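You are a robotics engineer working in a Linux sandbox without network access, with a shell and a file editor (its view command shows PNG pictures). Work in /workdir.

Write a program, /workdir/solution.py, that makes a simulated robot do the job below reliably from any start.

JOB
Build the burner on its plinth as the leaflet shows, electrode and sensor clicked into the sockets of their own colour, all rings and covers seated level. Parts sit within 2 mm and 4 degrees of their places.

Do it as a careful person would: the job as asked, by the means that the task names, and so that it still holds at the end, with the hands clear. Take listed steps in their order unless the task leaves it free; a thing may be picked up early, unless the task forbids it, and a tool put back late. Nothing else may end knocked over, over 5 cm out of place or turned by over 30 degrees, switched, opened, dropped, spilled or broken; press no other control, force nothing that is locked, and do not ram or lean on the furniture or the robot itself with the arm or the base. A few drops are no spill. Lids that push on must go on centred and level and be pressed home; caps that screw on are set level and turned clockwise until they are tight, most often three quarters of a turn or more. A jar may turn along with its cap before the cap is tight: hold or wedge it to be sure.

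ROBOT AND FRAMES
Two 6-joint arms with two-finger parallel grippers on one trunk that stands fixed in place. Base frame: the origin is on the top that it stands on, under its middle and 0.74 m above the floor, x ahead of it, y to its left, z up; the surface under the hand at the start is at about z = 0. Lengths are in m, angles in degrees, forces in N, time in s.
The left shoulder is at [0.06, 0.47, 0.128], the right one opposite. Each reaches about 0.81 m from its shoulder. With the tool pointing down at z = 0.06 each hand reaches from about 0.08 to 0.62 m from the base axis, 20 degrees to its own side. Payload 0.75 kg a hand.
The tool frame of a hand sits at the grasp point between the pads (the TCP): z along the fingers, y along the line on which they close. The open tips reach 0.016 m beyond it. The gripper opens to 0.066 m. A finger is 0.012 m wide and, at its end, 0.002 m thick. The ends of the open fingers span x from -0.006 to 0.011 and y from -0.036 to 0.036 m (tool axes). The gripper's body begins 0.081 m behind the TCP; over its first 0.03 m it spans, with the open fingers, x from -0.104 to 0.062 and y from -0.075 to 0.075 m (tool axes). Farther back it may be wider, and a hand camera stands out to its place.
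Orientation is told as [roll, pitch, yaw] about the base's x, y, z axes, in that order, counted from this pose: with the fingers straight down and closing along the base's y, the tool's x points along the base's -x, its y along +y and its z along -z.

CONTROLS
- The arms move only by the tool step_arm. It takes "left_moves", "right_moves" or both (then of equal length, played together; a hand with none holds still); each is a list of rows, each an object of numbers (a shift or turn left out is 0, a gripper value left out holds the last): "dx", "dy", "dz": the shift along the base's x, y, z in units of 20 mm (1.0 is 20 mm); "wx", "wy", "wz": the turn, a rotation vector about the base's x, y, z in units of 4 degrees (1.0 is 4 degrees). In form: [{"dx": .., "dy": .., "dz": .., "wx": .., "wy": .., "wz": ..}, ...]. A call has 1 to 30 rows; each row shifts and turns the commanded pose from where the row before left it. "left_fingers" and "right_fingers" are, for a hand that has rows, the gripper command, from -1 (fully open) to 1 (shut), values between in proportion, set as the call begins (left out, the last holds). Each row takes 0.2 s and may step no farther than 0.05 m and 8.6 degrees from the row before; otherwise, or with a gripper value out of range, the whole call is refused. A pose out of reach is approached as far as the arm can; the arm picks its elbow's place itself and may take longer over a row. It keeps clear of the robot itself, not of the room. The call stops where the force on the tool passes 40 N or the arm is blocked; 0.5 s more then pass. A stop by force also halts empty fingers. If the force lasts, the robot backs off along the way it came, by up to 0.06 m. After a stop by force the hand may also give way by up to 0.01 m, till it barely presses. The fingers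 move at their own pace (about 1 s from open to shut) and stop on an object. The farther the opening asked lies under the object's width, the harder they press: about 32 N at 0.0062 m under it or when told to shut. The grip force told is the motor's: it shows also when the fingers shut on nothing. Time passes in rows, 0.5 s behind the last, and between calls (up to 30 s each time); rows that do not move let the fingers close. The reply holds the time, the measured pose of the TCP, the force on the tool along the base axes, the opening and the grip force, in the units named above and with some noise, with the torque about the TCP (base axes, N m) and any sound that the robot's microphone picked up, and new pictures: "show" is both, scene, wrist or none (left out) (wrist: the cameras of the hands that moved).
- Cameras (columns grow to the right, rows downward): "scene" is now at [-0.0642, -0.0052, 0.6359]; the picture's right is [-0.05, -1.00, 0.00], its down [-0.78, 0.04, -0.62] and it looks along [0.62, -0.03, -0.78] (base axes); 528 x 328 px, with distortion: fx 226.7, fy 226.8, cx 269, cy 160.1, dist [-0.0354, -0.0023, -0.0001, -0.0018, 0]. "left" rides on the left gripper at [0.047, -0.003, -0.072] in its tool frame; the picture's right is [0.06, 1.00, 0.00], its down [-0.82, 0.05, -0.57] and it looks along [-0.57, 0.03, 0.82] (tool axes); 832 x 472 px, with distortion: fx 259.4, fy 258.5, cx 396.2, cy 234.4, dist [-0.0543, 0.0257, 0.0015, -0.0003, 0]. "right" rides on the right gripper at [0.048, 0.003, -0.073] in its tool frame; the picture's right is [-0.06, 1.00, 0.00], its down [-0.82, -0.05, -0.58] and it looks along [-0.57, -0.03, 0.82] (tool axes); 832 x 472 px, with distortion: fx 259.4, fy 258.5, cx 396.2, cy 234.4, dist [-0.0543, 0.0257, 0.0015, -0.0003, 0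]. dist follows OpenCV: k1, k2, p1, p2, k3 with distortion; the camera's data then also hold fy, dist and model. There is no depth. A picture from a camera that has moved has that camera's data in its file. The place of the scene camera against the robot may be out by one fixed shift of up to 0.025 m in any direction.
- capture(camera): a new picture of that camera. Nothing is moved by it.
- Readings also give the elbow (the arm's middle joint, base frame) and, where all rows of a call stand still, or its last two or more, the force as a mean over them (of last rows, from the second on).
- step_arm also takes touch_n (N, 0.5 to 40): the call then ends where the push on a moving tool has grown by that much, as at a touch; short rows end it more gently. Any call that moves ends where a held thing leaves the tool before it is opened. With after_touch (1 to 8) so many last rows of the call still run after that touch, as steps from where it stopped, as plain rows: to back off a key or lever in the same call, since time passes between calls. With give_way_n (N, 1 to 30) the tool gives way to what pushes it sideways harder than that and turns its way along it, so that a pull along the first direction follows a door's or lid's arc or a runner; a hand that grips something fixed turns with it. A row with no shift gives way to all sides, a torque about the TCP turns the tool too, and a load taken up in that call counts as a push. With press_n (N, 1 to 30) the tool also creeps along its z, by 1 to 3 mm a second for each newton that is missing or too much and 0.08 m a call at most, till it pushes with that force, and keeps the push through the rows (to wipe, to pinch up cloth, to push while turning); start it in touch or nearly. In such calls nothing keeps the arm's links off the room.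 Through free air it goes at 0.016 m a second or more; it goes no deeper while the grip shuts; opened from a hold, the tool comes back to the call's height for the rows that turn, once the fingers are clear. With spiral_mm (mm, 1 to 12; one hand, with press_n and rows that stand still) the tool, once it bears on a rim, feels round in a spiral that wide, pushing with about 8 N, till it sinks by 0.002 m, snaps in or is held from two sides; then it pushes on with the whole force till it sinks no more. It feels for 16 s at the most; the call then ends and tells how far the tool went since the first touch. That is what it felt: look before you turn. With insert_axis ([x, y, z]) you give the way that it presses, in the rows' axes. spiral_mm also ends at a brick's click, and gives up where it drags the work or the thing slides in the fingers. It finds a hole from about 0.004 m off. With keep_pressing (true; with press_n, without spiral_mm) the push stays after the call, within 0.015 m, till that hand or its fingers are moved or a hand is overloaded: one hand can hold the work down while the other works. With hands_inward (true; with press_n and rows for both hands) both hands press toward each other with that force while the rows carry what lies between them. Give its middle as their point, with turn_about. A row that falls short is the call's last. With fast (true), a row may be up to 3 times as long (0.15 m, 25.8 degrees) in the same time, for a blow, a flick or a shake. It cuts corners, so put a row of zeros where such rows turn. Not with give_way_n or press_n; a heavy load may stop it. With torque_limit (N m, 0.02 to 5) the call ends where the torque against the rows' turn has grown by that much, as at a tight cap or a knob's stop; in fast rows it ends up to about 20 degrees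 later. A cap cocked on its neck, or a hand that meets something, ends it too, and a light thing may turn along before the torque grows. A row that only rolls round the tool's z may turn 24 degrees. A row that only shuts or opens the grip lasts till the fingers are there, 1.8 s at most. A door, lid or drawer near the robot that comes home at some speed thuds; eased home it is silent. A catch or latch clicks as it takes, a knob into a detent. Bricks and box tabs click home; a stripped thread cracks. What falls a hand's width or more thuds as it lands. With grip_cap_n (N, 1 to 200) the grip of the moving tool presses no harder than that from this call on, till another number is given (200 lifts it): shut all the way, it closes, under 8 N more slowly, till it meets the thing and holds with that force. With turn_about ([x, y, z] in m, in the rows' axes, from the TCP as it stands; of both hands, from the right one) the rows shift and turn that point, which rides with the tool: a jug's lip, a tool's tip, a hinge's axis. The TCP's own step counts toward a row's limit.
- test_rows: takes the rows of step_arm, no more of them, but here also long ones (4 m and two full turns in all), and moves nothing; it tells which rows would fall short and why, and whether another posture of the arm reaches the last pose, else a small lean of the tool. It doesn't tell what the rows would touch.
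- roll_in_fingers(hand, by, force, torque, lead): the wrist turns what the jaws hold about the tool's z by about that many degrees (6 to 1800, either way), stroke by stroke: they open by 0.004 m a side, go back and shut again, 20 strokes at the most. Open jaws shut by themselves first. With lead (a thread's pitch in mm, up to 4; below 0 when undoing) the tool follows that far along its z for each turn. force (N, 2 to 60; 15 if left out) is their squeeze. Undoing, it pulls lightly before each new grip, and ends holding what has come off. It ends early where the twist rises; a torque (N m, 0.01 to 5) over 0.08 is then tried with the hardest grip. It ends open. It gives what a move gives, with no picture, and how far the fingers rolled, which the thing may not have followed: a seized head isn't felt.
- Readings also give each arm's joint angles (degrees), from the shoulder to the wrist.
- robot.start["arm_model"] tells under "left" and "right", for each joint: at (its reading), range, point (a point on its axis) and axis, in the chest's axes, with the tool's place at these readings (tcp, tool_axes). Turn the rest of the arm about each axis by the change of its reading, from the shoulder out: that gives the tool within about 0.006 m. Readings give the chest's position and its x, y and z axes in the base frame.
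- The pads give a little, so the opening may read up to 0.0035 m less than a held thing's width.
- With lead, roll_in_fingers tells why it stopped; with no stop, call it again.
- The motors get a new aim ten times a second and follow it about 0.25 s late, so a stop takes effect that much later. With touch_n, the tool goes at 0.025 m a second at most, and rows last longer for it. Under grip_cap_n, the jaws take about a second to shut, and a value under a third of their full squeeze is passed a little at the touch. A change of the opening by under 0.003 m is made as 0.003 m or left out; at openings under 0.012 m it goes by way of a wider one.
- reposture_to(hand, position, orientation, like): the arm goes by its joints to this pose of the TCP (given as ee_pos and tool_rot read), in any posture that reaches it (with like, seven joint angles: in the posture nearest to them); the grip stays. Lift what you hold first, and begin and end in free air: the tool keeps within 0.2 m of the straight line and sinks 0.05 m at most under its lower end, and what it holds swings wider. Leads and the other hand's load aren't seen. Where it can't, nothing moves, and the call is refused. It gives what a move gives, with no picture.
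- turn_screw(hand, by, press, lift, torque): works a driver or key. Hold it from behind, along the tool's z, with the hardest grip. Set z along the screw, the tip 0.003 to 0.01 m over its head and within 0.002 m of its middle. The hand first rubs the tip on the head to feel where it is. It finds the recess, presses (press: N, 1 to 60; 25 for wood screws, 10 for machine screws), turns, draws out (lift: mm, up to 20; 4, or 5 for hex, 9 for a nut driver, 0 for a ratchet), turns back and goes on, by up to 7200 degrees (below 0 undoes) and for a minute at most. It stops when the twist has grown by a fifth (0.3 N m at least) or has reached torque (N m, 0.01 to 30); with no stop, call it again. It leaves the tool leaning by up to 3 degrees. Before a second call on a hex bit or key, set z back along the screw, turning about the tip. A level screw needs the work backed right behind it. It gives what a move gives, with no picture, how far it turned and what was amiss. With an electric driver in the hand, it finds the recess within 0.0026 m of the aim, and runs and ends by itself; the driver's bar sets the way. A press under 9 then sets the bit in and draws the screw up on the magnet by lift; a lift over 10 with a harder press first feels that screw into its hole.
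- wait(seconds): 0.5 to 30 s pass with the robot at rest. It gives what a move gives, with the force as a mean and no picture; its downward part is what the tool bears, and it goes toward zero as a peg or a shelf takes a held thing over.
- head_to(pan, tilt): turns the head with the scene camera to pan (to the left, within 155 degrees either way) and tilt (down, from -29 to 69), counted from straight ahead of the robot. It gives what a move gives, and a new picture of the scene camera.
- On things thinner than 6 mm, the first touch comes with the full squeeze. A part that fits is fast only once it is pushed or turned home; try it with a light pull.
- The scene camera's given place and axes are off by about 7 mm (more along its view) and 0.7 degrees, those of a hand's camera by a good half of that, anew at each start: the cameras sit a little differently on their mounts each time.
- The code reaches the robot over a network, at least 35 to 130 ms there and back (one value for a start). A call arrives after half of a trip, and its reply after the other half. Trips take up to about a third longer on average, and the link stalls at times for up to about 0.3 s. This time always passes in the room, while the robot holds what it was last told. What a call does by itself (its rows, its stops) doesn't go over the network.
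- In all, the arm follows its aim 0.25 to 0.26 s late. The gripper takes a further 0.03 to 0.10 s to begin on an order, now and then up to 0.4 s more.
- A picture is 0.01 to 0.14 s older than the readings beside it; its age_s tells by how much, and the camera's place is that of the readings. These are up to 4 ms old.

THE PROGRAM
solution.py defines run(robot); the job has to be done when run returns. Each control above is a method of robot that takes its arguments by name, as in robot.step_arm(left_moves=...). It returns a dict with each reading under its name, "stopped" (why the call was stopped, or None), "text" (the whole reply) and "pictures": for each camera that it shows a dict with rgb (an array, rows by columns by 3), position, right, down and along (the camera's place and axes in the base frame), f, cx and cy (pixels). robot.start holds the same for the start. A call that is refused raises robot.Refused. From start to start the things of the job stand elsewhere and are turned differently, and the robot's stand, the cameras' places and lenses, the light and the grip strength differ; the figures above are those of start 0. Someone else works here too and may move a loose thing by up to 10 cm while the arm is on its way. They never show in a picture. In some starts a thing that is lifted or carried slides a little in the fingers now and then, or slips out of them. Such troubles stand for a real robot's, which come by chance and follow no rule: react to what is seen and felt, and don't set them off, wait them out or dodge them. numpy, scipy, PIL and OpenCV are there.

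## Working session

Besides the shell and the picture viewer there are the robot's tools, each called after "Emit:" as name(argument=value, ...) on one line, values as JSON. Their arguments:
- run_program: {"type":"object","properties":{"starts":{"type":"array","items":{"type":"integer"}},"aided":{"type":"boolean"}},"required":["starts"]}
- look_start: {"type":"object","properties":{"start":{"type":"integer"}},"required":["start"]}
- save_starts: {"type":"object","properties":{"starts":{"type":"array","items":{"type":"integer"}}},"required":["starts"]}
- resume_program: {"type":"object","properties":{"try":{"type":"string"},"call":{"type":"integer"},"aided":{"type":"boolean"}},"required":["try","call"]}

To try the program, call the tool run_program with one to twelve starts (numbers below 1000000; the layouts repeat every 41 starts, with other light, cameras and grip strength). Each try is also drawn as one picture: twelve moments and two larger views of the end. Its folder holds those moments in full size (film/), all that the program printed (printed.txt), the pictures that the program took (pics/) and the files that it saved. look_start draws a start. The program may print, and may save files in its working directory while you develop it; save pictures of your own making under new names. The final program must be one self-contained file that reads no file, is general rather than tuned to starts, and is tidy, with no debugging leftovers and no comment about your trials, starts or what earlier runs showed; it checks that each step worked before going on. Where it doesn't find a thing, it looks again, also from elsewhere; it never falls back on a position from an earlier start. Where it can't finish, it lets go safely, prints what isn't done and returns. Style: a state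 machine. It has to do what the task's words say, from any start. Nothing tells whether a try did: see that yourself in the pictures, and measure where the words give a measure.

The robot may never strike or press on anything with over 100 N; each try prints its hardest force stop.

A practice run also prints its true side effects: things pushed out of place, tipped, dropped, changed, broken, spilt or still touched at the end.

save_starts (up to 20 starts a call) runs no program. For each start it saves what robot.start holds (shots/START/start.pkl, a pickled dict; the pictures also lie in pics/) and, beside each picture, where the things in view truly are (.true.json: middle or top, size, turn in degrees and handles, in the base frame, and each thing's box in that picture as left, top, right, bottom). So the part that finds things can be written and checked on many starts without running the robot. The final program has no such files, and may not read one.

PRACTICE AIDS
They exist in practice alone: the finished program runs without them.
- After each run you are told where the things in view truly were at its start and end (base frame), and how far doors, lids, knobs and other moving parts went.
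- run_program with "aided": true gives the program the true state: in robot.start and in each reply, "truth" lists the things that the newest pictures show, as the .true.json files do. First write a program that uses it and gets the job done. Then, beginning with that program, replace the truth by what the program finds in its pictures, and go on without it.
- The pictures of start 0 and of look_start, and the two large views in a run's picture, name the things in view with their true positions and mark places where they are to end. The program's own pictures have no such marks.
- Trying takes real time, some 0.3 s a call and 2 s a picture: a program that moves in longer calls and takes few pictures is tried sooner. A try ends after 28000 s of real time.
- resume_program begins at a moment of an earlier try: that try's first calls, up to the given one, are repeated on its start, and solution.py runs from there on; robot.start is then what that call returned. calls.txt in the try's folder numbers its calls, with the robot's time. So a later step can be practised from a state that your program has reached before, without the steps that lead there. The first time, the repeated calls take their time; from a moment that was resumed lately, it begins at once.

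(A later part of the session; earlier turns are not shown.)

```bash
cd /workdir && cat src/e_arm.py src/f_bench.py
```

```text
# ---------------------------------------------------------------- the arms

class Trouble(Exception):
    """A step did not work out."""


def away_from_trunk(frame):
    return unit(frame[:3, 3] * (1, 1, 0))


class Ear:
    """Counts by their sounds how many pins are latched: a latch snaps as it takes and pops as it lets go."""

    def __init__(self):
        self.latched = 0

    def listen(self, reply):
        for sound in re.findall(r'snap|pop', ' '.join(re.findall(r'heard:.*', reply['text']))):
            self.latched = min(self.latched + 1, len(SOCKETS)) if sound == 'snap' else max(self.latched - 1, 0)
        trace('heard', re.findall(r'heard:.*', reply['text']), self.latched) if 'heard' in reply['text'] else None
        return reply


class Arm:
    """One arm with its gripper and camera. Poses are true ones, as far as base, offsets, flange and mount are known.

    The joints are soft and sticky: each stays put while its aim is within PLAY of it, and a small step
    ends within SCATTER of where it should. STIFFNESS is in N m per radian.
    """

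    JOINTS = [0, 1, 3, 4, 5, 6]
    SHOULDER, WRIST = np.eye(6)[1], [3, 4]
    PLAY = np.array([0.2, 1.2, 0.35, 0.2, 0.2, 0.2]) * DEG
    SCATTER = np.array([0.05, 0, 0, 0.1, 0.15, 0.15]) * DEG
    STIFFNESS = np.array([230.0, 230.0, 450.0, 130.0, 130.0, 130.0])
    BEARING = 0.9 * DEG
    MOST_SAG = np.array([15 * MM] * 3 + [3 * DEG] * 3)
    LOWEST = np.array([-160, -95, 18, -120, 25, -165]) * DEG
    HIGHEST = np.array([160, 66, 165, 120, 122, 165]) * DEG

    def __init__(self, robot, side, ear):
        self.robot, self.side, self.ear = robot, side, ear
        self.sign = 1 if side == 'left' else -1
        model, chest = robot.start['arm_model'][side], np.array(robot.start['chest position'])
        self.model_joints = np.array(model['at'])[self.JOINTS] * DEG
        self.model_tool = pose(np.array(model['tcp']) + chest, squared_up(model['tool_axes']))
        self.pivots = np.array(model['point'])[self.JOINTS] + chest
        self.axes = unit(np.array(model['axis'])[self.JOINTS])
        self.set_errors(np.zeros(18))
        self.drag = self.PLAY[1]
        self.read(robot.start)
        self.nominal_mount = inverse(self.reading) @ View(robot.start['pictures'][side]).frame
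        self.mount = self.nominal_mount
        self.aim = self.joints
        self.command = pose(self.reading[:3, 3], FINGERS_DOWN)
        self.sag = gap(self.reading, self.command)

    def set_errors(self, errors):
        """Take these errors of the joints' readings, of the flange's pose and of the base's pose, six each."""
        self.errors, self.offsets = errors, errors[:6]
        self.flange = nudged(np.eye(4), errors[6:12])
        self.base = nudged(pose(self.pivots[0]), errors[12:]) @ pose(-self.pivots[0])

    def kinematics(self, joints):
        """The tool's frame as the motors tell it, and its Jacobian, for one or many sets of joint angles."""
        frame = np.broadcast_to(np.eye(4), joints.shape[:-1] + (4, 4))
        axes, pivots = [], []
        for axis, pivot, angle in zip(self.axes, self.pivots, np.moveaxis(joints - self.model_joints, -1, 0)):
            axes.append(frame[..., :3, :3] @ axis)
            pivots.append(frame[..., :3, :3] @ pivot + frame[..., :3, 3])
            twist = pose(np.cross(pivot, axis), cross_matrix(axis)) - np.diag([0, 0, 0, 1])
            angle = angle[..., None, None]
            frame = frame @ (np.eye(4) + np.sin(angle) * twist + (1 - np.cos(angle)) * (twist @ twist))
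        frame = frame @ self.model_tool
        axes, levers = np.stack(axes, -2), frame[..., None, :3, 3] - np.stack(pivots, -2)
        return frame, np.swapaxes(np.concatenate([np.cross(axes, levers), axes], -1), -1, -2)

    def tool(self, joints=None):
        return self.base @ self.kinematics((self.joints if joints is None else joints) + self.offsets)[0] @ self.flange

    def heading(self, places):
        return np.arctan2(places[..., 1] - self.pivots[0, 1], places[..., 0] - self.pivots[0, 0])

    def solve(self, goals, seeds=None):
        """Joint angles for one or many tool poses, and by how much they keep inside the limits (below 0: no way)."""
        goals = inverse(self.base) @ np.asarray(goals) @ inverse(self.flange)
        joints = seeds
        if seeds is None:
            heading = self.heading(goals[..., :3, 3])
            joints = np.zeros(heading.shape + (6,)) + np.array([0, 15, 75, 0, 80, 0]) * DEG
            joints[..., 0] = heading * self.axes[0, 2]
            roll = wrap(heading - np.arctan2(-goals[..., 0, 1], goals[..., 1, 1]))
            joints[..., 5] = roll * self.axes[0, 2]
        for _ in range(20):
            frames, jacobians = self.kinematics(joints + self.offsets)
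            errors = gap(goals, frames)
            reached = np.abs(errors).max(-1) < 1e-5
            if reached.all():
                break
            transposed = np.swapaxes(jacobians, -1, -2)
            steps = np.linalg.solve(transposed @ jacobians + 1e-6 * np.eye(6), transposed @ errors[..., None])[..., 0]
            joints = joints + steps / np.maximum(1, np.abs(steps).max(-1, keepdims=True) / 0.3)
        joints = wrap(joints)
        return joints, np.where(reached, np.minimum(joints - self.LOWEST, self.HIGHEST - joints).min(-1), -1.0)

    def read(self, reply):
        """Take in a reply; the joint angles are refined by the tool's pose, which is told more finely."""
        turned = Rotation.from_euler('xyz', reply[self.side + '_tool_rot'], degrees=True).as_matrix()
        self.reading = pose(reply[self.side + '_ee_pos'], turned @ FINGERS_DOWN)
        self.opening = reply[self.side + '_opening']
        self.force = np.array(reply[self.side + '_contact_force'])
        joints = np.array(reply[self.side + '_joint angles'])[self.JOINTS] * DEG
        frame, jacobian = self.kinematics(joints)
        weights = np.array([10.0] * 3 + [1.0] * 3)
        self.joints = joints + np.linalg.lstsq(np.vstack([jacobian * weights[:, None], np.eye(6)]),
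                                               np.r_[gap(self.reading, frame) * weights, np.zeros(6)], rcond=None)[0]

    def rows_to(self, aims, split=True):
        """The rows that take the joints' aim through the given ones, and the command that they end on."""
        rows, command = [], self.command
        for frame in self.kinematics(np.array(aims))[0]:
            step = gap(nudged(frame, -self.sag), command)
            command = nudged(command, step)
            count = int(max(np.linalg.norm(step[:3]) / 0.049, np.linalg.norm(step[3:]) / (8.4 * DEG))) * split + 1
            row = np.r_[step[:3] / 0.02, step[3:] / (4 * DEG)] / count
            rows += [dict(zip(('dx', 'dy', 'dz', 'wx', 'wy', 'wz'), row.tolist()))] * count
        return rows, command

    def send(self, aims, in_touch=False, **options):
        """Play the aims. In free air, what the joints then lag behind by more than their play is put down to sag."""
        rows, command = self.rows_to(aims)
        for first in range(0, len(rows), 30):
            last = first + 30 >= len(rows)
            reply = self.robot.step_arm(**{self.side + '_moves': rows[first:first + 30]}, **(options if last else {}))
            self.read(self.ear.listen(reply))
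            if reply['stopped'] or 'out of reach' in reply['text']:
                trace('!!', reply['stopped'], [line[:200] for line in reply['text'].split('\n') if 'reach' in line])
                self.command, self.aim = self.reading, self.joints
                self.sag = self.sag.clip(-self.MOST_SAG, self.MOST_SAG)
                if in_touch or np.linalg.norm(gap(self.tool(aims[-1]), self.tool())[:3]) < 0.015:
                    return reply
                raise Trouble('the arm was stopped on its way')
        self.command, self.aim = command, np.array(aims[-1])
        if not in_touch:
            self.aim = self.joints + np.clip(self.aim - self.joints, -self.PLAY, self.PLAY)
            self.sag = gap(self.kinematics(self.aim)[0], self.command)
        return reply

    def led(self, path):
        """Aims that run ahead of a path of joint angles by the joints' play."""
        steps = np.diff(np.vstack([self.joints, path]), axis=0)
        return path + self.PLAY * np.clip(steps / (0.1 * DEG), -1, 1)

    def line_to(self, goal, start, stride):
        """Joint angles along the straight line from the start's joint angles to a tool pose."""
        origin = self.tool(start)
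        way = gap(goal, origin)
        count = int(max(np.linalg.norm(way[:3]) / stride, np.linalg.norm(way[3:]) / (5 * DEG))) + 1
        frames = [nudged(origin, way * (i + 1) / count) for i in range(count)]
        return self.solve(frames, np.tile(start, (count, 1)))[0]

    def arc_to(self, goal, start):
        """Joint angles that swing from the start's to a tool pose, with the tool in a flat arch."""
        end, origin = self.solve(goal)[0], self.tool(start)
        distance = np.linalg.norm(goal[:3, 3] - origin[:3, 3])
        count = int(max(distance / 0.03, np.abs(end - start).max() / (7 * DEG))) + 3
        shares = (1 - np.cos(np.pi * np.arange(1, count + 1) / count)) / 2
        path = start + np.outer(shares, end - start)
        frames = self.tool(path)
        arch = min(0.1 * distance, 0.02) * np.sin(np.pi * shares)
        frames[:, 2, 3] = origin[2, 3] + shares * (goal[2, 3] - origin[2, 3]) + arch
        arched, margins = self.solve(frames, path)
        return np.where(margins[:, None] > 0, arched, path)

    def glide(self, goal, stride=0.012, **options):
        return self.send(self.led(self.line_to(goal, self.joints, stride)), **options)

    def swing(self, goal, **options):
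        reply = self.send(self.led(self.arc_to(goal, self.joints)), **options)
        trace('swing', self.side, fmt(gap(goal, self.tool())), 'q', np.round(self.joints / DEG))
        return reply

    def allows(self, *goals, margin=0.0):
        """Whether the robot finds the way through these poses in reach and clear of itself, by that margin."""
        goals = [shifted(goal, -margin * away_from_trunk(goal)) for goal in goals]
        path = self.arc_to(goals[0], self.joints)
        for goal in goals[1:]:
            path = np.vstack([path, self.line_to(goal, path[-1], 0.03)])
        rows = self.rows_to(path[::-(len(path) // 30 + 1)][::-1], split=False)[0]
        text = self.ear.listen(self.robot.test_rows(**{self.side + '_moves': rows}))['text']
        trace('allows', text) if 'fall short' in text else None
        return 'fall short' not in text

    def dipped(self, carried, height, joints=None):
        """The joint angles at which the shoulder alone brings a frame that rides with the tool to that height."""
        joints = self.joints if joints is None else joints
        for _ in range(4):
            place = (self.tool(joints) @ carried)[:3, 3]
            joints = joints + self.SHOULDER * (place[2] - height) / np.linalg.norm(place[:2] - self.pivots[0, :2])
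        return joints

    def lower_shoulder(self, angle):
        count = int(abs(angle) / (0.3 * DEG)) + 1
        self.send([self.aim + self.SHOULDER * angle * (i + 1) / count for i in range(count)], in_touch=True)

    def ease_shoulder(self):
        """Take the shoulder's aim back into its play, so that it neither creeps on nor bears down."""
        self.send([np.where(self.SHOULDER, self.joints + self.drag - 0.8 * self.PLAY, self.aim)], in_touch=True)

    def hover(self, carried, height):
        """Come down to that height through free air by the shoulder alone; what it then lags by is its drag."""
        for _ in range(5):
            way = (self.dipped(carried, height) - self.joints)[1]
            if way < 0.13 * DEG:
                break
            self.lower_shoulder(way)
            self.drag = np.clip((self.aim - self.joints)[1], 0.6 * DEG, 2 * DEG)
        trace('hover', round(((self.tool() @ carried)[2, 3] - height) / MM, 1), _, 'drag', round(self.drag / DEG, 2))

    def dip(self, carried, height):
        """From hovering go on down by the shoulder alone, so that the other joints stay as they are."""
        self.lower_shoulder((self.dipped(carried, height) - self.aim)[1] + self.drag)

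    def sink(self, carried, height):
        """Dip to that height in steps that bear down only lightly, till there or held up."""
        trace_history = []
        for _ in range(6):
            before, way = self.joints, (self.dipped(carried, height) - self.joints)[1]
            self.lower_shoulder(before[1] + self.drag + min(way, self.BEARING) - self.aim[1])
            trace_history.append(round(float((self.joints - before)[1] / DEG), 2))
            if way < self.BEARING or (self.joints - before)[1] < 0.2 * self.BEARING:
                break
        trace('sink', trace_history, self.force)

    def slide(self, goal, carried, height):
        """Dip through the goal and on to that height, or till held up, in short steps that the wrist keeps plumb."""
        trace_history = []
        for _ in range(20):
            now, lags = (self.tool() @ carried)[2, 3], self.aim - self.joints
            trace_history.append((round((now - height) / MM), round(float(np.hypot(*gap(goal, self.tool() @ carried)[:2]) / MM), 1)))
            if now < height + 2 * MM or lags[1] > self.drag + self.BEARING:
                break
            ahead = self.tool(self.dipped(carried, min(now - 3 * MM, goal[2, 3]))) @ carried
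            step = np.zeros(6)
            step[self.WRIST] = self.wrist_turns() @ (goal - ahead)[:2, 3]
            lead = np.clip(lags * np.sign(step), 0.7 * self.PLAY, 2 * self.PLAY)
            aim = np.where(np.abs(step) > 0.1 * DEG, self.joints + step + np.sign(step) * lead, self.aim)
            aim[1] = self.joints[1] + max(lags[1], self.drag) + self.BEARING / 2
            self.send([(self.aim + aim) / 2, aim], in_touch=True)
        trace('slide', *trace_history)

    def wrist_turns(self):
        """The matrix that turns a level shift of the tool into turns of the wrist's first two joints."""
        return np.linalg.inv(self.kinematics(self.joints)[1][:2, self.WRIST])

    def stir(self):
        """While the shoulder bears down, lead the tool round a spiral with the wrist; tells whether it then sank."""
        start, wrist, across = self.joints, self.WRIST, self.wrist_turns()
        for index in range(1, 16):
            radius, angle = min(1 + 0.15 * index, 2.6) * MM * (index < 15), index * 65 * DEG
            aim, goal = self.aim.copy(), start[wrist] + across @ (radius * np.cos(angle), radius * np.sin(angle))
            aim[wrist] = goal + self.PLAY[wrist] * np.sign(goal - self.joints[wrist])
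            self.send([aim], in_touch=True)
            if (self.joints - start)[1] > 0.4 * self.BEARING:
                trace('stir', index, round(float((self.joints - start)[1] / DEG), 2))
                return True
        trace('stir failed', round(float((self.joints - start)[1] / DEG), 2))
        return False

    def rise(self, height):
        """Go up by about that much by the shoulder alone."""
        start = np.where(self.SHOULDER, self.joints - self.PLAY, self.aim)
        way = self.dipped(np.eye(4), self.tool()[2, 3] + height) - self.joints
        self.send([start + way * share for share in np.linspace(0, 1, 5)], in_touch=True)

    def steer(self, goal, carried, yaw_margin):
        """Turn base and wrist a little, so that a dip takes a frame that rides with the tool through the goal."""
        weights = 1 / np.array([0.6 * MM] * 3 + [1.3 * DEG, 1.3 * DEG, yaw_margin])
        trace_history = []
        for reluctance in np.linspace(1, 5, 12):
            joints = self.dipped(carried, goal[2, 3])
            tool = self.tool(joints)
            error = gap(goal, tool @ carried) * weights
            trace_history.append((round(float(np.linalg.norm(error[:3]) * 0.6), 1), round(float(np.linalg.norm(error[3:])), 1)))
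            jacobian = self.kinematics(joints + self.offsets)[1]
            jacobian[:3] -= cross_matrix(tool[:3, :3] @ carried[:3, 3]) @ jacobian[3:]
            step = self.sparing_step(jacobian * weights[:, None], error, reluctance)
            if not step.any():
                break
            trace_history.append(''.join(map(str, np.flatnonzero(step))))
            lead = np.maximum((self.aim - self.joints) * np.sign(step), 0.7 * self.PLAY)
            self.send([np.where(step, self.joints + step + np.sign(step) * lead, self.aim)], in_touch=True)
        trace('steer', *trace_history, fmt(error / weights))

    def sparing_step(self, jacobian, error, reluctance):
        """The step of base and wrist that leaves the least error, counting a cost for each joint that is moved."""
        costs = reluctance * (0.25 + 0.5 * (jacobian ** 2).sum(0) * self.SCATTER ** 2)
        choices = []
        for base, *wrist in itertools.product((False, True), repeat=4):
            used = np.array([base, True, False, *wrist])
            step, columns = np.zeros(6), jacobian[:, used]
            step[used] = np.linalg.solve(columns.T @ columns + np.eye(used.sum()) * 0.03 / DEG ** 2, columns.T @ error)
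            choices.append((((error - jacobian @ step) ** 2).sum() + costs[used].sum(), step))
        return min(choices, key=lambda choice: choice[0])[1] * (1 - self.SHOULDER)

    def press(self, force):
        """Aim the soft joints further on, so that the tool bears down harder by that force."""
        way = self.kinematics(self.joints)[1][:3].T @ (-force * UP) / self.STIFFNESS
        self.send([self.aim + way / 2, self.aim + way], in_touch=True)

    def relax(self):
        self.send([(self.aim + self.joints) / 2, self.joints], in_touch=True)

    def fingers(self, width):
        return {self.side + '_fingers': float(np.clip(1 - 2 * width / WIDEST, -1, 1))}

    def grip(self, width):
        self.send([self.aim], in_touch=True, **self.fingers(width))
        trace('grip', width, self.opening)

    def look(self):
        reply = self.send([self.aim], in_touch=True, show='wrist')
        view = View(reply['pictures'][self.side])
        view.arm, view.joints, view.opening = self, self.joints, self.opening
        self.place(view)
        trace_view(view)
        return view

    def place(self, view):
        """Give a picture of this hand its true camera frame, and mask the fingers in it."""
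        view.frame = self.mount
        fingers = []
        for corners, outward in zip(finger_corners(view.opening), (1, -1)):
            pixels = view.pixels(corners * MM)
            edge = view.middle[0] + 1500 * outward
            fingers.append([(edge, pixels[0, 1] - 25), pixels[0] + (60 * outward, -5), *pixels,
                            4 * pixels[4] - 3 * pixels[3], (edge, 2000)])
        view.mask(fingers)
        view.frame = self.tool(view.joints) @ self.mount


# ---------------------------------------------------------------- finding the plinth and truing the arms on it

def find_square(views, shape, doubt):
    """The best fit of a shape with the plinth's outline anywhere on the table, up to quarter turns."""
    frames = Chart(3 * MM).spots(PLINTH_AFAR, [level_pose(0, 0, 0, yaw * DEG) for yaw in range(0, 90, 3)], views, 3)
    return max((fit(shape, frame, views, [0.01, 0.01, doubt, 100 * doubt * DEG, 100 * doubt * DEG, 3 * DEG]) for frame in frames),
               key=lambda sighting: sighting.match)


class Bench:
    """Both arms, trued on the plinth, and the plinth's frame."""

    # Stations from which a hand looks at the plinth: distance, spin, lean outward and lean sideways.
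    FAR_STATIONS = ((0.17, 20, 12, 0), (0.12, 80, 5, 0))
    NEAR_STATIONS = ((0.08, 90, 0, 18), (0.08, 10, 30, 0), (0.07, -80, 0, 0), (0.08, -20, 8, -18))

    def __init__(self, robot):
        self.robot, self.ear = robot, Ear()
        self.arms = [Arm(robot, side, self.ear) for side in ('left', 'right')]
        self.plinth = None
        self.views, self.bearings = [], {}

    def park(self, arm):
        """Lift the hand and take it to its own side, out of the way."""
        goal = hand_pose((0.24, 0.42 * arm.sign, 0.24), 0.0)
        if np.linalg.norm(gap(goal, arm.tool())[:3]) < 0.05:
            return
        if arm.tool()[2, 3] < 0.12:
            arm.rise(0.135 - arm.tool()[2, 3])
        for _ in range(3):
            if arm.tool()[2, 3] > 0.11 and arm.allows(goal):
                break
            arm.glide(shifted(arm.tool(), 0.04 * UP + 0.03 * away_from_trunk(arm.tool())), in_touch=True)
        arm.swing(goal)

    def make_way(self, arm):
        self.park(next(other for other in self.arms if other is not arm))

    def station(self, arm, target, distance, spin, lean, side_lean=0):
        """A pose in easy reach whose fingers point at the target, or as near to it as the arm gets."""
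        heading = arm.heading(target)
        outward = np.array([np.cos(heading), np.sin(heading), 0])
        axes = (turn(UP * heading) @ turn([side_lean * DEG, -lean * DEG, 0])
                @ turn(UP * spin * DEG * arm.sign) @ FINGERS_DOWN)
        goals = [pose(target - distance * axes[:, 2] + outward * way * MM, axes)
                 for way in sorted(range(-200, 150, 10), key=abs)]
        return goals[int(np.argmax(arm.solve(goals)[1] > 6 * DEG))]

    def calibrate(self):
        """True both arms on the plinth, which has to stay where it is meanwhile."""
        self.views, self.bearings = [], {}
        for arm in self.arms:
            arm.set_errors(np.zeros(18))
        self.plinth = before = self.spot_plinth()
        for arm in self.arms:
            self.true_arm(arm)
        if np.linalg.norm(gap(self.spot_plinth(), before)[:2]) > 6 * MM:
            raise Trouble('the plinth was moved')
        self.views = list(self.bearings)
        self.turn_to_sockets()
        trace_keep(self)

    def spot_plinth(self):
        """The plinth's rough pose as the scene camera sees it, turning the head if need be."""
        for arm in self.arms:
            self.park(arm)
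        for pan in (0, 20, -20):
            view = View(self.robot.head_to(pan=pan, tilt=54)['pictures']['scene'])
            seen = find_square([view], PLINTH_AFAR, 0.01)
            trace('scene', round(seen.match, 2), seen.frame[:3, 3], yaw_of(seen.frame) / DEG)
            if seen.match > 0.3:
                return level_pose(*seen.frame[:2, 3], 0, yaw_of(seen.frame))
        raise Trouble('the plinth was not found')

    def true_arm(self, arm):
        """Look at the plinth from several sides to learn where this hand and its camera really are."""
        self.make_way(arm)
        for stations, doubt in ((self.FAR_STATIONS, 0.06), (self.NEAR_STATIONS, 0.025)):
            for station in stations:
                goal = self.station(arm, carry(self.plinth, (0, 0, 0.045)), *station)
                if arm.allows(goal):
                    arm.swing(goal)
                    self.views.append(arm.look())
            own = [view for view in self.views if view.arm is arm]
            self.find_mount(arm, own)
            for view in own:
                if view not in self.bearings:
                    self.take_bearing(view, doubt)
            misfit = self.adjust()
        if misfit > 1 * MM or sum(view in self.bearings for view in own) < 4:
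            raise Trouble(f'the {arm.side} arm could not be trued on the plinth')

    def find_mount(self, arm, views):
        """The fingers show in every picture of a hand; where they do tells how its camera is mounted."""
        for view in views:
            view.frame = arm.nominal_mount
            view.mask([])
        shape = finger_shape(views[0].opening)
        seen = best_fit(shape, around(np.eye(4), grid(14 * MM, 1.4 * MM, 18 * MM, 2 * MM)), views, [0.01] * 3 + [0.3 * DEG] * 3)
        arm.mount = inverse(seen.frame) @ arm.nominal_mount
        trace('mount', arm.side, round(seen.match, 2), fmt(gap(seen.frame, np.eye(4))))
        for view in views:
            arm.place(view)

    def take_bearing(self, view, doubt):
        """Measure the plinth's pose in one picture, searching that far round where it is expected."""
        frame, spread = self.plinth, [0.01] * 3 + [4 * DEG] * 3
        if doubt:
            shifts = grid(doubt, doubt / 16, 0.45 * doubt, 0.11 * doubt)
            frame = best_fit(PLINTH_PLAIN, around(frame, shifts), [view], spread, 4, WIDE).frame
        jolts = around(frame, grid(0, 1, 3 * MM, 1.5 * MM), grid(3 * DEG, 0.75 * DEG, 1.5 * DEG, 0.75 * DEG), 45 * MM)
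        seen = best_fit(PLINTH_PLAIN, jolts, [view], spread, 3)
        trace('bearing', view.arm.side, round(seen.match, 2), seen.count, fmt(gap(seen.frame, self.plinth)))
        self.bearings.pop(view, None)
        if seen.match > 0.3 and seen.count > 150:
            scatter = np.linalg.inv(seen.certainty + 1e-3 * np.eye(6)) + np.diag([0.1 * MM] * 3 + [0.03 * DEG] * 3) ** 2
            self.bearings[view] = (view.frame, seen.frame, np.linalg.inv(np.linalg.cholesky(scatter)))

    def adjust(self):
        """Fit the arms' errors and the plinth's pose to all bearings; tells the typical misfit that is left."""
        doubts = np.r_[np.array([0.8, 0.6, 0.8, 2.3, 2.3, 2.3]) * DEG, [0.5 * MM] * 3, [0.3 * DEG] * 3,
                       6 * MM, 6 * MM, 1.5 * MM, 0.3 * DEG, 0.3 * DEG, 0.1 * DEG]
        start = self.plinth

        def misfits(values):
            for arm, errors in zip(self.arms, values[3:].reshape(2, 18) * doubts):
                arm.set_errors(errors)
            self.plinth = nudged(start, np.array([values[0], values[1], 0, 0, 0, 5 * values[2]]) * 0.01)
            return [gap(camera @ inverse(view.arm.tool(view.joints) @ view.arm.mount) @ self.plinth, seen)
                    for view, (camera, seen, _) in self.bearings.items()]

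        def residuals(values):
            weighted = [weight @ misfit for misfit, (_, _, weight) in zip(misfits(values), self.bearings.values())]
            return np.concatenate(weighted + [values[:3] / 4, values[3:]])

        first = np.concatenate([np.zeros(3)] + [arm.errors / doubts for arm in self.arms])
        left = misfits(least_squares(residuals, first, loss='soft_l1', f_scale=2, ftol=1e-4).x)
        for view in self.views:
            view.arm.place(view)
        trace('adjust', self.plinth[:2, 3], round(yaw_of(self.plinth) / DEG, 2), *[f'{np.round(a.offsets / DEG, 2)} {fmt(a.errors[6:12])} {fmt(a.errors[12:])}' for a in self.arms], *['\n      ' + fmt(m) for m in left])
        return np.median([np.linalg.norm(misfit[:3]) for misfit in left]) if left else np.inf

    def turn_to_sockets(self):
        """Of the plinth's four quarter turns, take the one at which its sockets lie where the model has them."""
        quarters = [self.plinth @ level_pose(0, 0, 0, quarter * np.pi / 2) for quarter in range(4)]
        self.plinth = max(quarters, key=lambda frame: fit(PLINTH_KEYS, frame, self.views, [1e-4] * 6, (1.5,)).match)
        trace('quarter', yaw_of(self.plinth) / DEG, [round(fit(PLINTH_KEYS, frame, self.views, [1e-4] * 6, (1.5,)).match, 2) for frame in quarters])

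    def survey(self, arm, sideways=0.0):
        """Pictures from high up that cover this arm's half of the table."""
        self.make_way(arm)
        views = []
        for x, y, lean in ((0.22, 0.15, -10), (0.2, 0.3, -5), (0.33, 0.3, 0), (0.36, 0.3, 15)):
            goal = hand_pose((x, (y + sideways) * arm.sign, 0.26), 0.0, -lean * DEG)
            if arm.allows(goal):
                arm.swing(goal)
                views.append(arm.look())
        return views

    def look_round(self, arm, place):
        """Two close pictures of a place, from different sides."""
        self.make_way(arm)
        views = []
        for station in ((0, 8, 18), (0, 8, -18), (0, -12, 10), (0, 25, 0), (60, 0, 0), (-60, 0, 0)):
            goal = self.station(arm, place, 0.085, *station)
            if len(views) < 2 and arm.allows(goal):
                arm.swing(goal, **arm.fingers(WIDEST))
                views.append(arm.look())
        if not views:
            raise Trouble('no camera gets near it')
        return views
```

```bash
cd /workdir && cat src/c_parts.py src/g_part.py src/h_table.py src/i_plan.py
```

```text
# ---------------------------------------------------------------- the burner and the fingers

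SOCKETS = ((-32.55, 0), (0, 32.55))
STANDS = np.array([(x, y, 31.5) for x in (-68, 68) for y in (-68, 68)]) * MM

PLINTH_RINGS = [((0, 0), [(58.8, 31), (58.8, 45), (51.5, 45), (50.1, 43.45), (50.1, 32)]),
                ((0, 0), [(17.8, 32), (17.8, 45), (12.35, 45), (11.2, 43.6), (11.2, 32)])]
PLINTH_SOCKETS = [(socket, [(7.45, 32), (7.45, 42.45), (2.75, 42.45), (0, 42.3)]) for socket in SOCKETS]
PLINTH = Shape(PLINTH_RINGS + PLINTH_SOCKETS, rectangle(92, 92, 30.8))
PLINTH_PLAIN = Shape(PLINTH_RINGS, rectangle(92, 92, 30.8))
PLINTH_AFAR = Shape(PLINTH_RINGS, rectangle(92, 92, 30.8) + rectangle(100, 100, 27))
PLINTH_KEYS = Shape(PLINTH_SOCKETS)
PLINTH_BLOCK = Shape(lines=rectangle(101, 101, 32))
HOLDER = Shape(lines=rectangle(50, 12.5, 23))
HOLDER_PLACES = ((30, 0, 13), (-30, 0, 13))
HOLDER_TOP = Shape([(place[:2], [(0, 22.5), (12.5, 22.5)]) for place in HOLDER_PLACES])

PIN = Shape([((0, 0), [(0, 0), (2.2, 0), (2.2, 10), (5.1, 10), (5.1, 32.7), (3, 37.9), (1.3, 37.9), (1.3, 45), (0, 45)])])
PIN_TIP = np.array([0, 0, 44.0]) * MM
TUBE = Shape([((0, 0), [(7.05, 0), (9.7, 0), (10.85, 1.2), (10.85, 10.5), (13.5, 10.5), (13.5, 31.6), (12.1, 34), (9.4, 34),
                        (7.05, 0)])])
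BRASS_RING = Shape([((0, 0), [(48.2, 1.3), (49.5, 0), (60, 0), (60, 12.6), (59, 14), (49.5, 14), (48.2, 12.7), (48.2, 1.3)])])
BLACK_RING = Shape([((0, 0), [(42.75, 0), (46.4, 0), (46.4, 6), (62.5, 6), (62.5, 10), (60.15, 12.6), (42.75, 13), (42.75, 0)])])
CROWN = Shape([((0, 0), [(14.3, 0), (22, 0), (22, 17.5), (21.4, 19), (15.4, 19), (14.3, 17.5), (14.3, 0)])])
COVER = Shape([((0, 0), [(0, 0), (13.1, 0), (13.1, 6.3), (24.5, 6.3), (24.5, 12.6), (0, 15)])], smooth=True)

HEAD_RIM = ((0, 0), [(43.3, 0), (50, 0), (50, 6), (60, 6), (60, 16), (47, 16), (47, 20.9), (45.9, 22), (43.3, 22), (43.3, 0)])
HEAD_HUB = ((0, 0), [(14.2, 7), (20.6, 7), (20.6, 16.2), (15.25, 16.2), (14.2, 14.5), (14.2, 7)])
HEAD_EYELETS = [(socket, [(5.6, 8.9), (11.6, 8.9), (11.6, 14.9), (7.1, 14.9), (5.6, 13.25), (5.6, 8.9)]) for socket in SOCKETS]
HEAD_SPOKES = [[turn(UP * angle * DEG) @ (radius, side, 14.5) for radius in (22, 41)]
               for angle in (15, 135, 255, 315) for side in (-2.7, 2.7)]
HEAD = Shape([HEAD_RIM, HEAD_HUB] + HEAD_EYELETS, HEAD_SPOKES)
HEAD_ROUND = Shape([HEAD_RIM, HEAD_HUB])
HEAD_KEYS = Shape(HEAD_EYELETS, HEAD_SPOKES)

FINGER = np.array([(15.8, 17.6, -20.0), (8.6, 2.1, 16.0), (8.6, 0.2, 16.0), (-1.3, 0.2, 16.0), (-23.4, 6.3, -45.2)])
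WIDEST = 0.066


def finger_corners(opening):
    """For both fingers the corners (mm, tool frame) of the contour that the hand's camera sees."""
    return [(FINGER + (0, opening / MM / 2, 0)) * (1, side, 1) for side in (1, -1)]


def finger_shape(opening):
    return Shape(lines=[(corners[i], corners[i + 1]) for corners in finger_corners(opening) for i in (0, 2, 3)])


def hand_points(opening):
    """Points (tool frame) all round both fingers, and on the front of the gripper's body."""
    fingers = []
    for back in (0, 3, 6, 10, 15, 21, 28, 36, 48, 62):
        left, right = -1.3 - 0.37 * back, 8.6 + 0.2 * back
        for x in np.linspace(left, right, 4 + back // 8):
            for y in np.linspace(0.2 + 0.09 * back, 2.1 + 0.43 * back, 2 + back // 12):
                fingers += [(x, side * (opening / MM / 2 + y), 16 - back) for side in (1, -1)]
    body = itertools.product(np.linspace(-104, 62, 7), np.linspace(-75, 75, 7), [-76])
    return np.array(fingers) * MM, np.array(list(body) + [(65, 0, -62)]) * MM


# ---------------------------------------------------------------- the parts

class Part:
    """A part of the burner: its looks, how it is gripped, where it goes, and where it was last seen.

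    heights: of its foot on the plinth when it is home, where it has to be best centred, and when it is clear (mm).
    walls, hold: the radii of the two faces that are gripped, and the height at which they are (mm).
    lean: the lean of the fingers that lets the hand's camera see it best (degrees).
    light, warm: the ranges of its brightness against the picture's, and of its red over its blue.
    tilts: how it may rest (degrees off upright).
    """

    def __init__(self, name, shape, heights, walls, hold, lean, light, warm, tilts):
        self.name, self.shape, self.light, self.warm, self.tilts = name, shape, light, warm, tilts
        self.loose = shape not in (PIN, TUBE, HEAD)
        self.round_shape = HEAD_ROUND if shape is HEAD else shape
        self.seat, self.entry, self.clear = UP * heights[0] * MM, heights[1] * MM, heights[2] * MM
        self.grip_point, self.width = np.array([0, np.mean(walls), hold]) * MM, np.ptp(walls) * MM
        self.least_match = {PIN: 0.28, TUBE: 0.33}.get(shape, 0.25)
        self.by_wall, self.lean = min(walls) > 0, lean * DEG
        self.frame, self.not_at = None, collections.deque(maxlen=3)
        self.carried = self.maybe_on_seat = self.placed = False

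    def middle(self, frame=None):
        return carry(self.frame if frame is None else frame, UP * self.shape.height / 2)

    def lies(self):
        return tilt_of(self.frame) > 45 * DEG

    def seats(self, spins):
        """Its poses on the plinth when it is set down; a lying tube is first stood up on one of the plinth's corners."""
        return np.vstack([spun(pose(place), spins) for place in (STANDS if self.shape is TUBE and self.lies() else [self.seat])])

    def backed_off(self, tool):
        """The pose of a tool that grips it, drawn back till the fingers are clear."""
        return tool @ pose(-UP * (self.shape.height - self.grip_point[2] + 14 * MM))

    def is_down(self, offset, slack=0.0):
        """Whether it is low and level enough at that offset from its seat; a pin stands higher till it is latched."""
        rise, rocking = offset[2], np.hypot(*offset[3:5]) * self.shape.radius
        return rise < (2.7 if self.shape is PIN else 1.7) * MM + slack and rocking < 2.5 * MM + slack

    def missed_at(self, place):
        return any(np.linalg.norm((place - other)[:2]) < 0.015 for other in self.not_at)

    def resting(self, tilt):
        """The frames, one for each way that it may be tipped so far, in which it rests on the table's origin."""
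        frames = []
        for way in np.arange(0, 360, 360 if tilt == 0 else 45 if tilt < 60 else 15) * DEG:
            axes = turn(np.array([np.cos(way), np.sin(way), 0]) * tilt * DEG)
            frames.append(pose((*-axes[:2, 2] * self.shape.height / 2, -(self.shape.points @ axes[2]).min()), axes))
        return frames

    def examine(self, place, floors, views, width=6 * MM):
        """The pose, however it rests, that fits best with its middle near that place."""
        views = [view for view in views if view.shows(view.pixels(place))] or views
        shifts = np.vstack([grid(width, 1.5 * MM) + (place[0], place[1], floor) for floor in floors])
        guesses = []
        for tilt in self.tilts:
            for frame in self.resting(tilt):
                frames = around(frame, shifts)
                scores = edge_scores(self.round_shape, frames, views, 80)
                guesses.append((scores.max(), frames[scores.argmax()]))
        guesses.sort(key=lambda guess: -guess[0])
        frame = max((self.settle(self.round_shape, frame, views, 5 * DEG) for _, frame in guesses[:3]),
                    key=lambda sighting: sighting.match).frame
        if self.shape is HEAD:
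            turns = around(frame, turns=np.outer(np.arange(0, 360, 2) * DEG, frame[:3, 2]))
            frame = best_fit(HEAD_KEYS, turns, views, [1e-4] * 5 + [2 * DEG]).frame
        return self.confirm(frame, views, [MM] * 3 + [DEG] * 3, FINE)

    @staticmethod
    def settle(shape, guess, views, tilt):
        """The best fit within a few millimetres of a guess whose tilt is that doubtful."""
        jolts = around(guess, grid(2.4 * MM, 0.8 * MM, 3 * MM, 1.5 * MM))
        return best_fit(shape, jolts, views, [2 * MM] * 3 + [tilt] * 3, 2, CLOSE[1:])

    def follow(self, views):
        """The best fit near where it was measured; on its side it shows its height poorly, and is left at that."""
        if self.lies():
            spread = [2 * MM, 2 * MM, 0.02 * MM, 0.02 * DEG, 0.02 * DEG, DEG]
            return best_fit(self.shape, around(self.frame, grid(2.4 * MM, 0.8 * MM)), views, spread)
        return fit(self.shape, self.settle(self.shape, self.frame, views, DEG).frame, views, [MM] * 3 + [DEG] * 3, FINE)

    def refine(self, guess, views):
        return self.confirm(self.settle(self.shape, guess, views, DEG).frame, views, [MM] * 3 + [DEG] * 3, FINE)

    def confirm(self, guess, views, spread, reaches=CLOSE):
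        """Fit it from a guess; the match is marked down as far as the colour there is not the part's."""
        seen = fit(self.shape, guess, views, spread, reaches)
        tint = tint_of(self.round_shape, seen.frame, views)
        misses = [max(low - value, value - high, 0) for value, (low, high) in zip(tint, (self.light, self.warm))]
        trace_tint(seen, tint)
        seen.match *= np.exp(-(misses[0] / 0.16) ** 2 - (misses[1] / 0.1) ** 2)
        return seen


def tint_of(shape, frame, views):
    """The brightness and the warmth of the colour that the pictures have on a shape."""
    colours = np.vstack([view.colours(shape, frame) / view.brightness for view in views])
    red, green, blue = np.median(colours, 0) if len(colours) else np.zeros(3)
    return (red + green + blue) / 3, (red - blue) / (red + blue + 1e-6)


def burner_parts():
    """The parts in the leaflet's order."""
    white, copper = ((0.55, 3), (0.05, 0.35)), ((0.3, 1.15), (0.43, 1))
    steel, mirror = ((0.55, 3), (0.03, 0.47)), ((0.5, 3), (0.03, 0.62))
    brass, black = ((0.33, 3), (0.33, 1)), ((0, 0.56), (0.03, 0.33))
    return [Part('spark electrode', PIN, (32.4, 40.5, 42.5), (-5.1, 5.1), 22, 15, *white, (0, 90)),
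            Part('flame sensor', PIN, (32.4, 40.5, 42.5), (-5.1, 5.1), 22, 15, *copper, (0, 90)),
            Part('mixing tube', TUBE, (32.7, 42.5, 45), (-13.5, 13.5), 23, 20, *mirror, (0, 90)),
            Part('spoked head', HEAD, (39, 61, 69), (43.3, 60), 13, 10, *steel, (0, 8)),
            Part('brass ring', BRASS_RING, (55, 58, 61), (48.2, 60), 12.5, 10, *brass, (0, 10)),
            Part('black ring', BLACK_RING, (63, 65, 69), (42.75, 62.5), 9, 10, *black, (0, 10)),
            Part('brass crown', CROWN, (55.2, 64, 68.3), (-22, 22), 12, 15, *brass, (0, 12, 22, 32)),
            Part('black cover', COVER, (67.6, 70, 74.2), (-24.5, 24.5), 9, 15, *black, (0, 12, 22, 32))]


# ---------------------------------------------------------------- what lies where

class Table:
    """The boards, the pins' holder, the loose parts and the burner as far as it is built."""

    def __init__(self, bench):
        self.bench, self.parts = bench, burner_parts()
        self.chart = Chart(1.5 * MM)
        self.boards, self.holder, self.stages = [], None, []

    def assign_sockets(self):
        """The copper sensor goes to the warmer of the two sockets, the white electrode to the other."""
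        warmths = [tint_of(Shape([socket]), self.bench.plinth, self.bench.views)[1] for socket in PLINTH_SOCKETS]
        trace('sockets', np.round(warmths, 2))
        for part, index in zip(self.parts, np.argsort(warmths)):
            part.seat[:2] = np.array(SOCKETS[index]) * MM
        self.stages = [PLINTH]
        for part in self.parts:
            self.stages.append(self.stages[-1].joined(part.shape, part.seat / MM))

    def next_part(self):
        return next((part for part in self.parts if not part.placed), None)

    def set_pins(self):
        """The pins that stand in their sockets."""
        return [part for part in self.parts if part.shape is PIN and part.placed]

    def burner(self):
        """The shape of the plinth with all that is on it."""
        return self.stages[sum(part.placed for part in self.parts)]

    def core(self):
        """The same without the rings and covers, which have some play."""
        return self.stages[sum(part.placed for part in self.parts[:4])]

    def travel_height(self):
        """The height at which a part's foot passes over everything."""
        return max(self.burner().height, 0.058) + 0.025

    def cluttered(self, views):
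        """The pictures with the holder and the burner as things that hide loose parts."""
        return [view.behind((HOLDER_TOP, self.holder), (self.burner(), self.bench.plinth)) for view in views]

    def find_plinth(self, views):
        """Find the plinth anew; of its quarter turns, the one nearest to what it had is taken."""
        bench = self.bench
        frame = find_square(views, PLINTH_AFAR, MM).frame
        quarters = np.round(wrap(yaw_of(bench.plinth) - yaw_of(frame)) / (np.pi / 2))
        frame = level_pose(*frame[:2, 3], 0, yaw_of(frame) + quarters * np.pi / 2)
        seen = fit(self.burner(), frame, views, [3 * MM, 3 * MM, MM, 0.3 * DEG, 0.3 * DEG, 2 * DEG])
        trace('find plinth', round(seen.match, 2), fmt(gap(seen.frame, bench.plinth)))
        if seen.match < 0.2:
            raise Trouble('the plinth was not found')
        bench.plinth = level_pose(*seen.frame[:2, 3], 0, yaw_of(seen.frame))

    def find_fixtures(self, views):
        """Find the green boards and the pins' holder."""
        green, cover = 0, 0
        for view in views:
            image, shown = self.chart.laid(view, 12 * MM)
            green = green + shown * (image[..., 1] - image[..., 0]) / (image[..., 1] + image[..., 0] + 1)
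            cover = cover + shown
        green = cv2.morphologyEx(np.uint8(green > 0.015 * cover), cv2.MORPH_OPEN, np.ones((5, 5)))
        self.boards = [cv2.convexHull(contour) for contour in cv2.findContours(green, cv2.RETR_EXTERNAL, cv2.CHAIN_APPROX_SIMPLE)[0]
                       if cv2.contourArea(contour) * self.chart.step ** 2 > 0.01]
        if not self.parts[1].placed:
            self.find_holder(views)

    def find_holder(self, views):
        filled = HOLDER.joined(PIN, HOLDER_PLACES[0]).joined(PIN, HOLDER_PLACES[1])
        frames = self.chart.spots(HOLDER, [level_pose(0, 0, 0, yaw * DEG) for yaw in range(0, 180, 6)], views, 8)
        frames += [] if self.holder is None else [self.holder]
        seen = max((fit(filled, frame, views, [5 * MM, 5 * MM, MM, 0.2 * DEG, 0.2 * DEG, 3 * DEG]) for frame in frames),
                   key=lambda sighting: sighting.match)
        self.holder = seen.frame
        trace('fixtures', len(self.boards), round(seen.match, 2), seen.frame[:3, 3])

    def relief(self, without=None, loose=True):
        """For each cell of the chart the height of what stands there."""
        heights = np.zeros(self.chart.places.shape[:2], np.float32)
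        for board in self.boards:
            cv2.fillConvexPoly(heights, board, 12 * MM)
            cv2.polylines(heights, [board], True, 12 * MM, 5)
        for shape, frame in ((HOLDER, self.holder), (PLINTH_BLOCK, self.bench.plinth)):
            cells = np.int32(self.chart.cells(carry(frame, shape.points))[::-1]).T
            cv2.fillConvexPoly(heights, cv2.convexHull(cells), shape.height)
        things = [(self.burner(), self.bench.plinth)]
        things += [(part.shape, part.frame) for part in self.parts
                   if loose and not part.placed and part.frame is not None and part is not without]
        for shape, frame in things:
            points = carry(frame, np.vstack([shape.skin, shape.points]))
            np.maximum.at(heights, self.chart.cells(points), points[:, 2])
        return heights

    def over(self, frame, half_x, half_y):
        """The cells of the chart that lie in a rectangle about the frame."""
        local = (self.chart.places - frame[:2, 3]) @ frame[:2, :2]
        return (np.abs(local) < (half_x, half_y)).all(2)

    def within(self, place, radius):
        return np.linalg.norm(self.chart.places - place[:2], axis=2) < radius

    def floors(self, part, place):
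        """The heights on which the part may rest with its middle near that place."""
        heights = self.relief(loose=False)[self.within(place, max(part.shape.radius, 0.015))]
        return np.linspace(heights.min(), heights.max(), 1 + int(np.ceil(np.ptp(heights) / (6.1 * MM))))

    def free_for(self, part):
        """The cells in reach where the part was not looked for in vain, and nothing else is known to be."""
        free = (self.chart.places[..., 0] < 0.53) & ~self.over(self.holder, 0.055, 0.018)
        for arm in self.bench.arms:
            free &= ~self.within(arm.pivots[0], 0.13)
        for other in self.parts:
            if other is not part and not other.placed and other.frame is not None:
                free &= ~self.within(other.middle(), max(other.shape.radius, 0.01))
        for place in part.not_at:
            free &= ~self.within(place, 0.015)
        return free

    def sightings(self, part, views):
        """Batches of the part's likeliest poses, each with the odds of that kind of place."""
        if part.maybe_on_seat:
            yield 1, [part.refine(self.bench.plinth @ pose(part.seat), [view.behind((self.burner(), self.bench.plinth)) for view in views])]
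        if part.shape is PIN:
            frames = [self.holder @ pose(np.array(place) * MM) for place in HOLDER_PLACES]
            yield 1 if part.carried else 2, [part.confirm(frame, views, [MM, MM, MM / 4] + [DEG] * 3) for frame in frames
                                             if not part.missed_at(part.middle(frame))]
        free, plinth = self.free_for(part), self.over(self.bench.plinth, 0.1, 0.1)
        for floors, region, odds in (((0, 12), free & ~plinth, 1), ((32, 45, 60), free & plinth, 1 if part.carried else 0.7)):
            for share, places in self.likely_places(part, views, floors, region):
                yield odds * share, [part.examine(place, self.floors(part, place), views) for place in places]

    def likely_places(self, part, views, floors, region):
        """Batches of places in the region, each with its odds: by the upright outline, by colour, by the lying outline."""
        def by_outline(tilt):
            frames = [shifted(frame, UP * floor * MM) for floor in floors for frame in part.resting(tilt)[:12]]
            keep = 3 if part.shape.radius > 0.05 else 6
            return [part.middle(frame) for frame in self.chart.spots(part.round_shape, frames, views, keep, region)]

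        yield 1, by_outline(0)
        if 90 in part.tilts:
            yield 1, self.chart.blobs(part.shape, floors[0] * MM, views, 4, region)
            yield 0.8, by_outline(90)

    def search(self, part, views):
        """Look for a part all over these pictures; it is left with the best pose found, or with none."""
        part.frame, best = None, 0.12
        for odds, batch in self.sightings(part, self.cluttered(views)):
            for seen in batch:
                trace_search(part, seen)
                if seen.match * odds > best:
                    part.frame, best = seen.frame, seen.match * odds
            if best > 0.36:
                break
        trace('search', part.name, round(best, 2), None if part.frame is None else (part.middle(), round(tilt_of(part.frame) / DEG)))

    def search_all(self, views):
        """Look for all loose parts, the large ones first."""
        loose = [part for part in self.parts if not part.placed]
        for part in loose:
            part.frame = None
        for part in sorted(loose, key=lambda part: -part.shape.radius):
            self.search(part, views)


# ---------------------------------------------------------------- choosing how to grip and how to set down

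PAD = np.array([3.0, 0, 11.0]) * MM
SPARES = np.array([7, 4.5, 3]) * MM


class Room:
    """Rates poses of a hand by how easily the arm reaches them and how much room there is round it."""

    GAPS = ((1, 12.0), (2, 3.0), (3, 1.0), (5, 0.3))

    def __init__(self, table, without=None):
        self.chart, self.travel_height = table.chart, table.travel_height()
        relief = table.relief(without)
        self.reliefs = [cv2.dilate(relief, cv2.getStructuringElement(cv2.MORPH_ELLIPSE, (2 * cells + 1,) * 2))
                        for cells, _ in self.GAPS]

    def crowding(self, tools, opening):
        fingers, body = (points @ tools[:, :3, :3].transpose(0, 2, 1) + tools[:, None, :3, 3] for points in hand_points(opening))
        cells, costs = self.chart.cells(fingers), 0
        for relief, (_, weight) in zip(self.reliefs, self.GAPS):
            depths = (relief[cells] - fingers[..., 2] + 1.5 * MM).clip(0, 4 * MM) / (4 * MM)
            costs = costs + weight * (depths.max(1) + 4 * depths.mean(1))
        low = (self.reliefs[-1][self.chart.cells(body)] - body[..., 2]).max(1) + 0.015
        far = (body[..., 0] - 0.72 * body[..., 2]).max(1) - 0.46
        return costs + (low.clip(0) / 0.005) ** 2 + (far.clip(0) / 0.03) ** 2

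    def openings(self, tools, width):
        """For each pose the best opening round a thing that wide, and its cost."""
        openings = np.minimum(width + 2 * SPARES, WIDEST)
        costs = np.array([self.crowding(tools, opening) + index for index, opening in enumerate(openings)])
        return openings[costs.argmin(0)], costs.min(0)

    def strain(self, arm, tools):
        joints, margins = arm.solve(tools)
        above = tools.copy()
        above[:, 2, 3] = self.travel_height + 0.035
        margins = np.minimum(margins, arm.solve(above, joints)[1])
        costs = (12 * DEG / margins.clip(DEG)) ** 2 + (joints[:, 3] / (35 * DEG)) ** 2 + (joints[:, 5] / (110 * DEG)) ** 2
        wrists = (tools[:, :2, 3] - 0.2 * tools[:, :2, 2])[:, None]
        forearms = wrists + np.linspace(0, 0.5, 6)[:, None] * (arm.pivots[0, :2] - wrists)
        by_trunk = (0.2 - np.linalg.norm(forearms, axis=2).min(1)).clip(0)
        return np.where(margins > 2 * DEG, costs + (by_trunk / 0.015) ** 2, np.inf)


def grips_on(part):
    """Ways to hold the part, as poses of the tool in its frame, each with a cost; the fingers close along its y."""
    leans = np.arange(-60, 61, 5) if part.lies() else np.arange(-30, 31, 6)
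    for flip in (0, np.pi) if part.by_wall else (0,):
        for lean in leans * DEG:
            for back in (0, 3.5 * MM) if part.lies() else (0,):
                grip = hand_pose(part.grip_point, flip, -lean) @ pose(-PAD - UP * back)
                yield grip, ((lean - part.lean) / (18 * DEG)) ** 2 + back / (2 * MM)


def plan_grasps(table, part):
    """Ways (arm, tool pose in the part's frame, opening) to take the part so that it can be set down, best first."""
    spins = np.arange(0, 360, 7.5) * DEG
    before, after = Room(table), Room(table, part)
    seats = table.bench.plinth @ part.seats(spins)
    plans = []
    for grip, cost in grips_on(part):
        picks, places = spun(part.frame, spins) @ grip, seats @ grip
        openings, crowding = before.openings(picks, part.width)
        setting = after.openings(places, part.width)[1]
        for arm in table.bench.arms:
            placing = setting + after.strain(arm, places)
            costs = cost + crowding + before.strain(arm, picks) + (placing if part.shape is HEAD else placing.min())
            plans += [(costs[i], arm, level_pose(0, 0, 0, spins[i]) @ grip, openings[i]) for i in np.argsort(costs)[:13:4]]
    return ranked(plans)


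def plan_presses(table, part):
    """Ways (arm, tool pose in the part's frame, opening) to take a pin by its tip, best first."""
    room, opening = Room(table, part), 18 * MM
    leans, spins = np.array(list(itertools.product(range(0, 31, 6), range(0, 360, 15)))).T * DEG
    tools = np.array([hand_pose(carry(part.frame, PIN_TIP), spin, -lean) @ pose(-PAD) for lean, spin in zip(leans, spins)])
    costs = room.crowding(tools, opening) + (leans / (7 * DEG)) ** 2
    return ranked([(cost, arm, inverse(part.frame) @ tool, opening)
                   for arm in table.bench.arms for cost, tool in zip(costs + room.strain(arm, tools), tools)])


def ranked(plans):
    plans = sorted((plan for plan in plans if np.isfinite(plan[0])), key=lambda plan: plan[0])
    trace('plans', [(round(float(c), 1), a.side, round(tilt_of(g @ pose(axes=FINGERS_DOWN)) / DEG), round(o / MM)) for c, a, g, o in plans[:4]])
    if not plans:
        raise Trouble('it is out of reach')
    return [plan[1:] for plan in plans]


def plan_seats(table, part, arm, held):
    """The part's poses in the plinth's frame in which the arm can set it down as it holds it, best first."""
    seats = part.seats(np.zeros(1) if part.shape is HEAD else np.arange(0, 360, 5) * DEG)
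    tools, room = table.bench.plinth @ seats @ inverse(held), Room(table, part)
    costs = room.openings(tools, part.width)[1] + room.strain(arm, tools)
    trace('seats', np.round(np.sort(costs)[:3], 1))
    return [seats[i] for i in np.argsort(costs) if np.isfinite(costs[i])]
```

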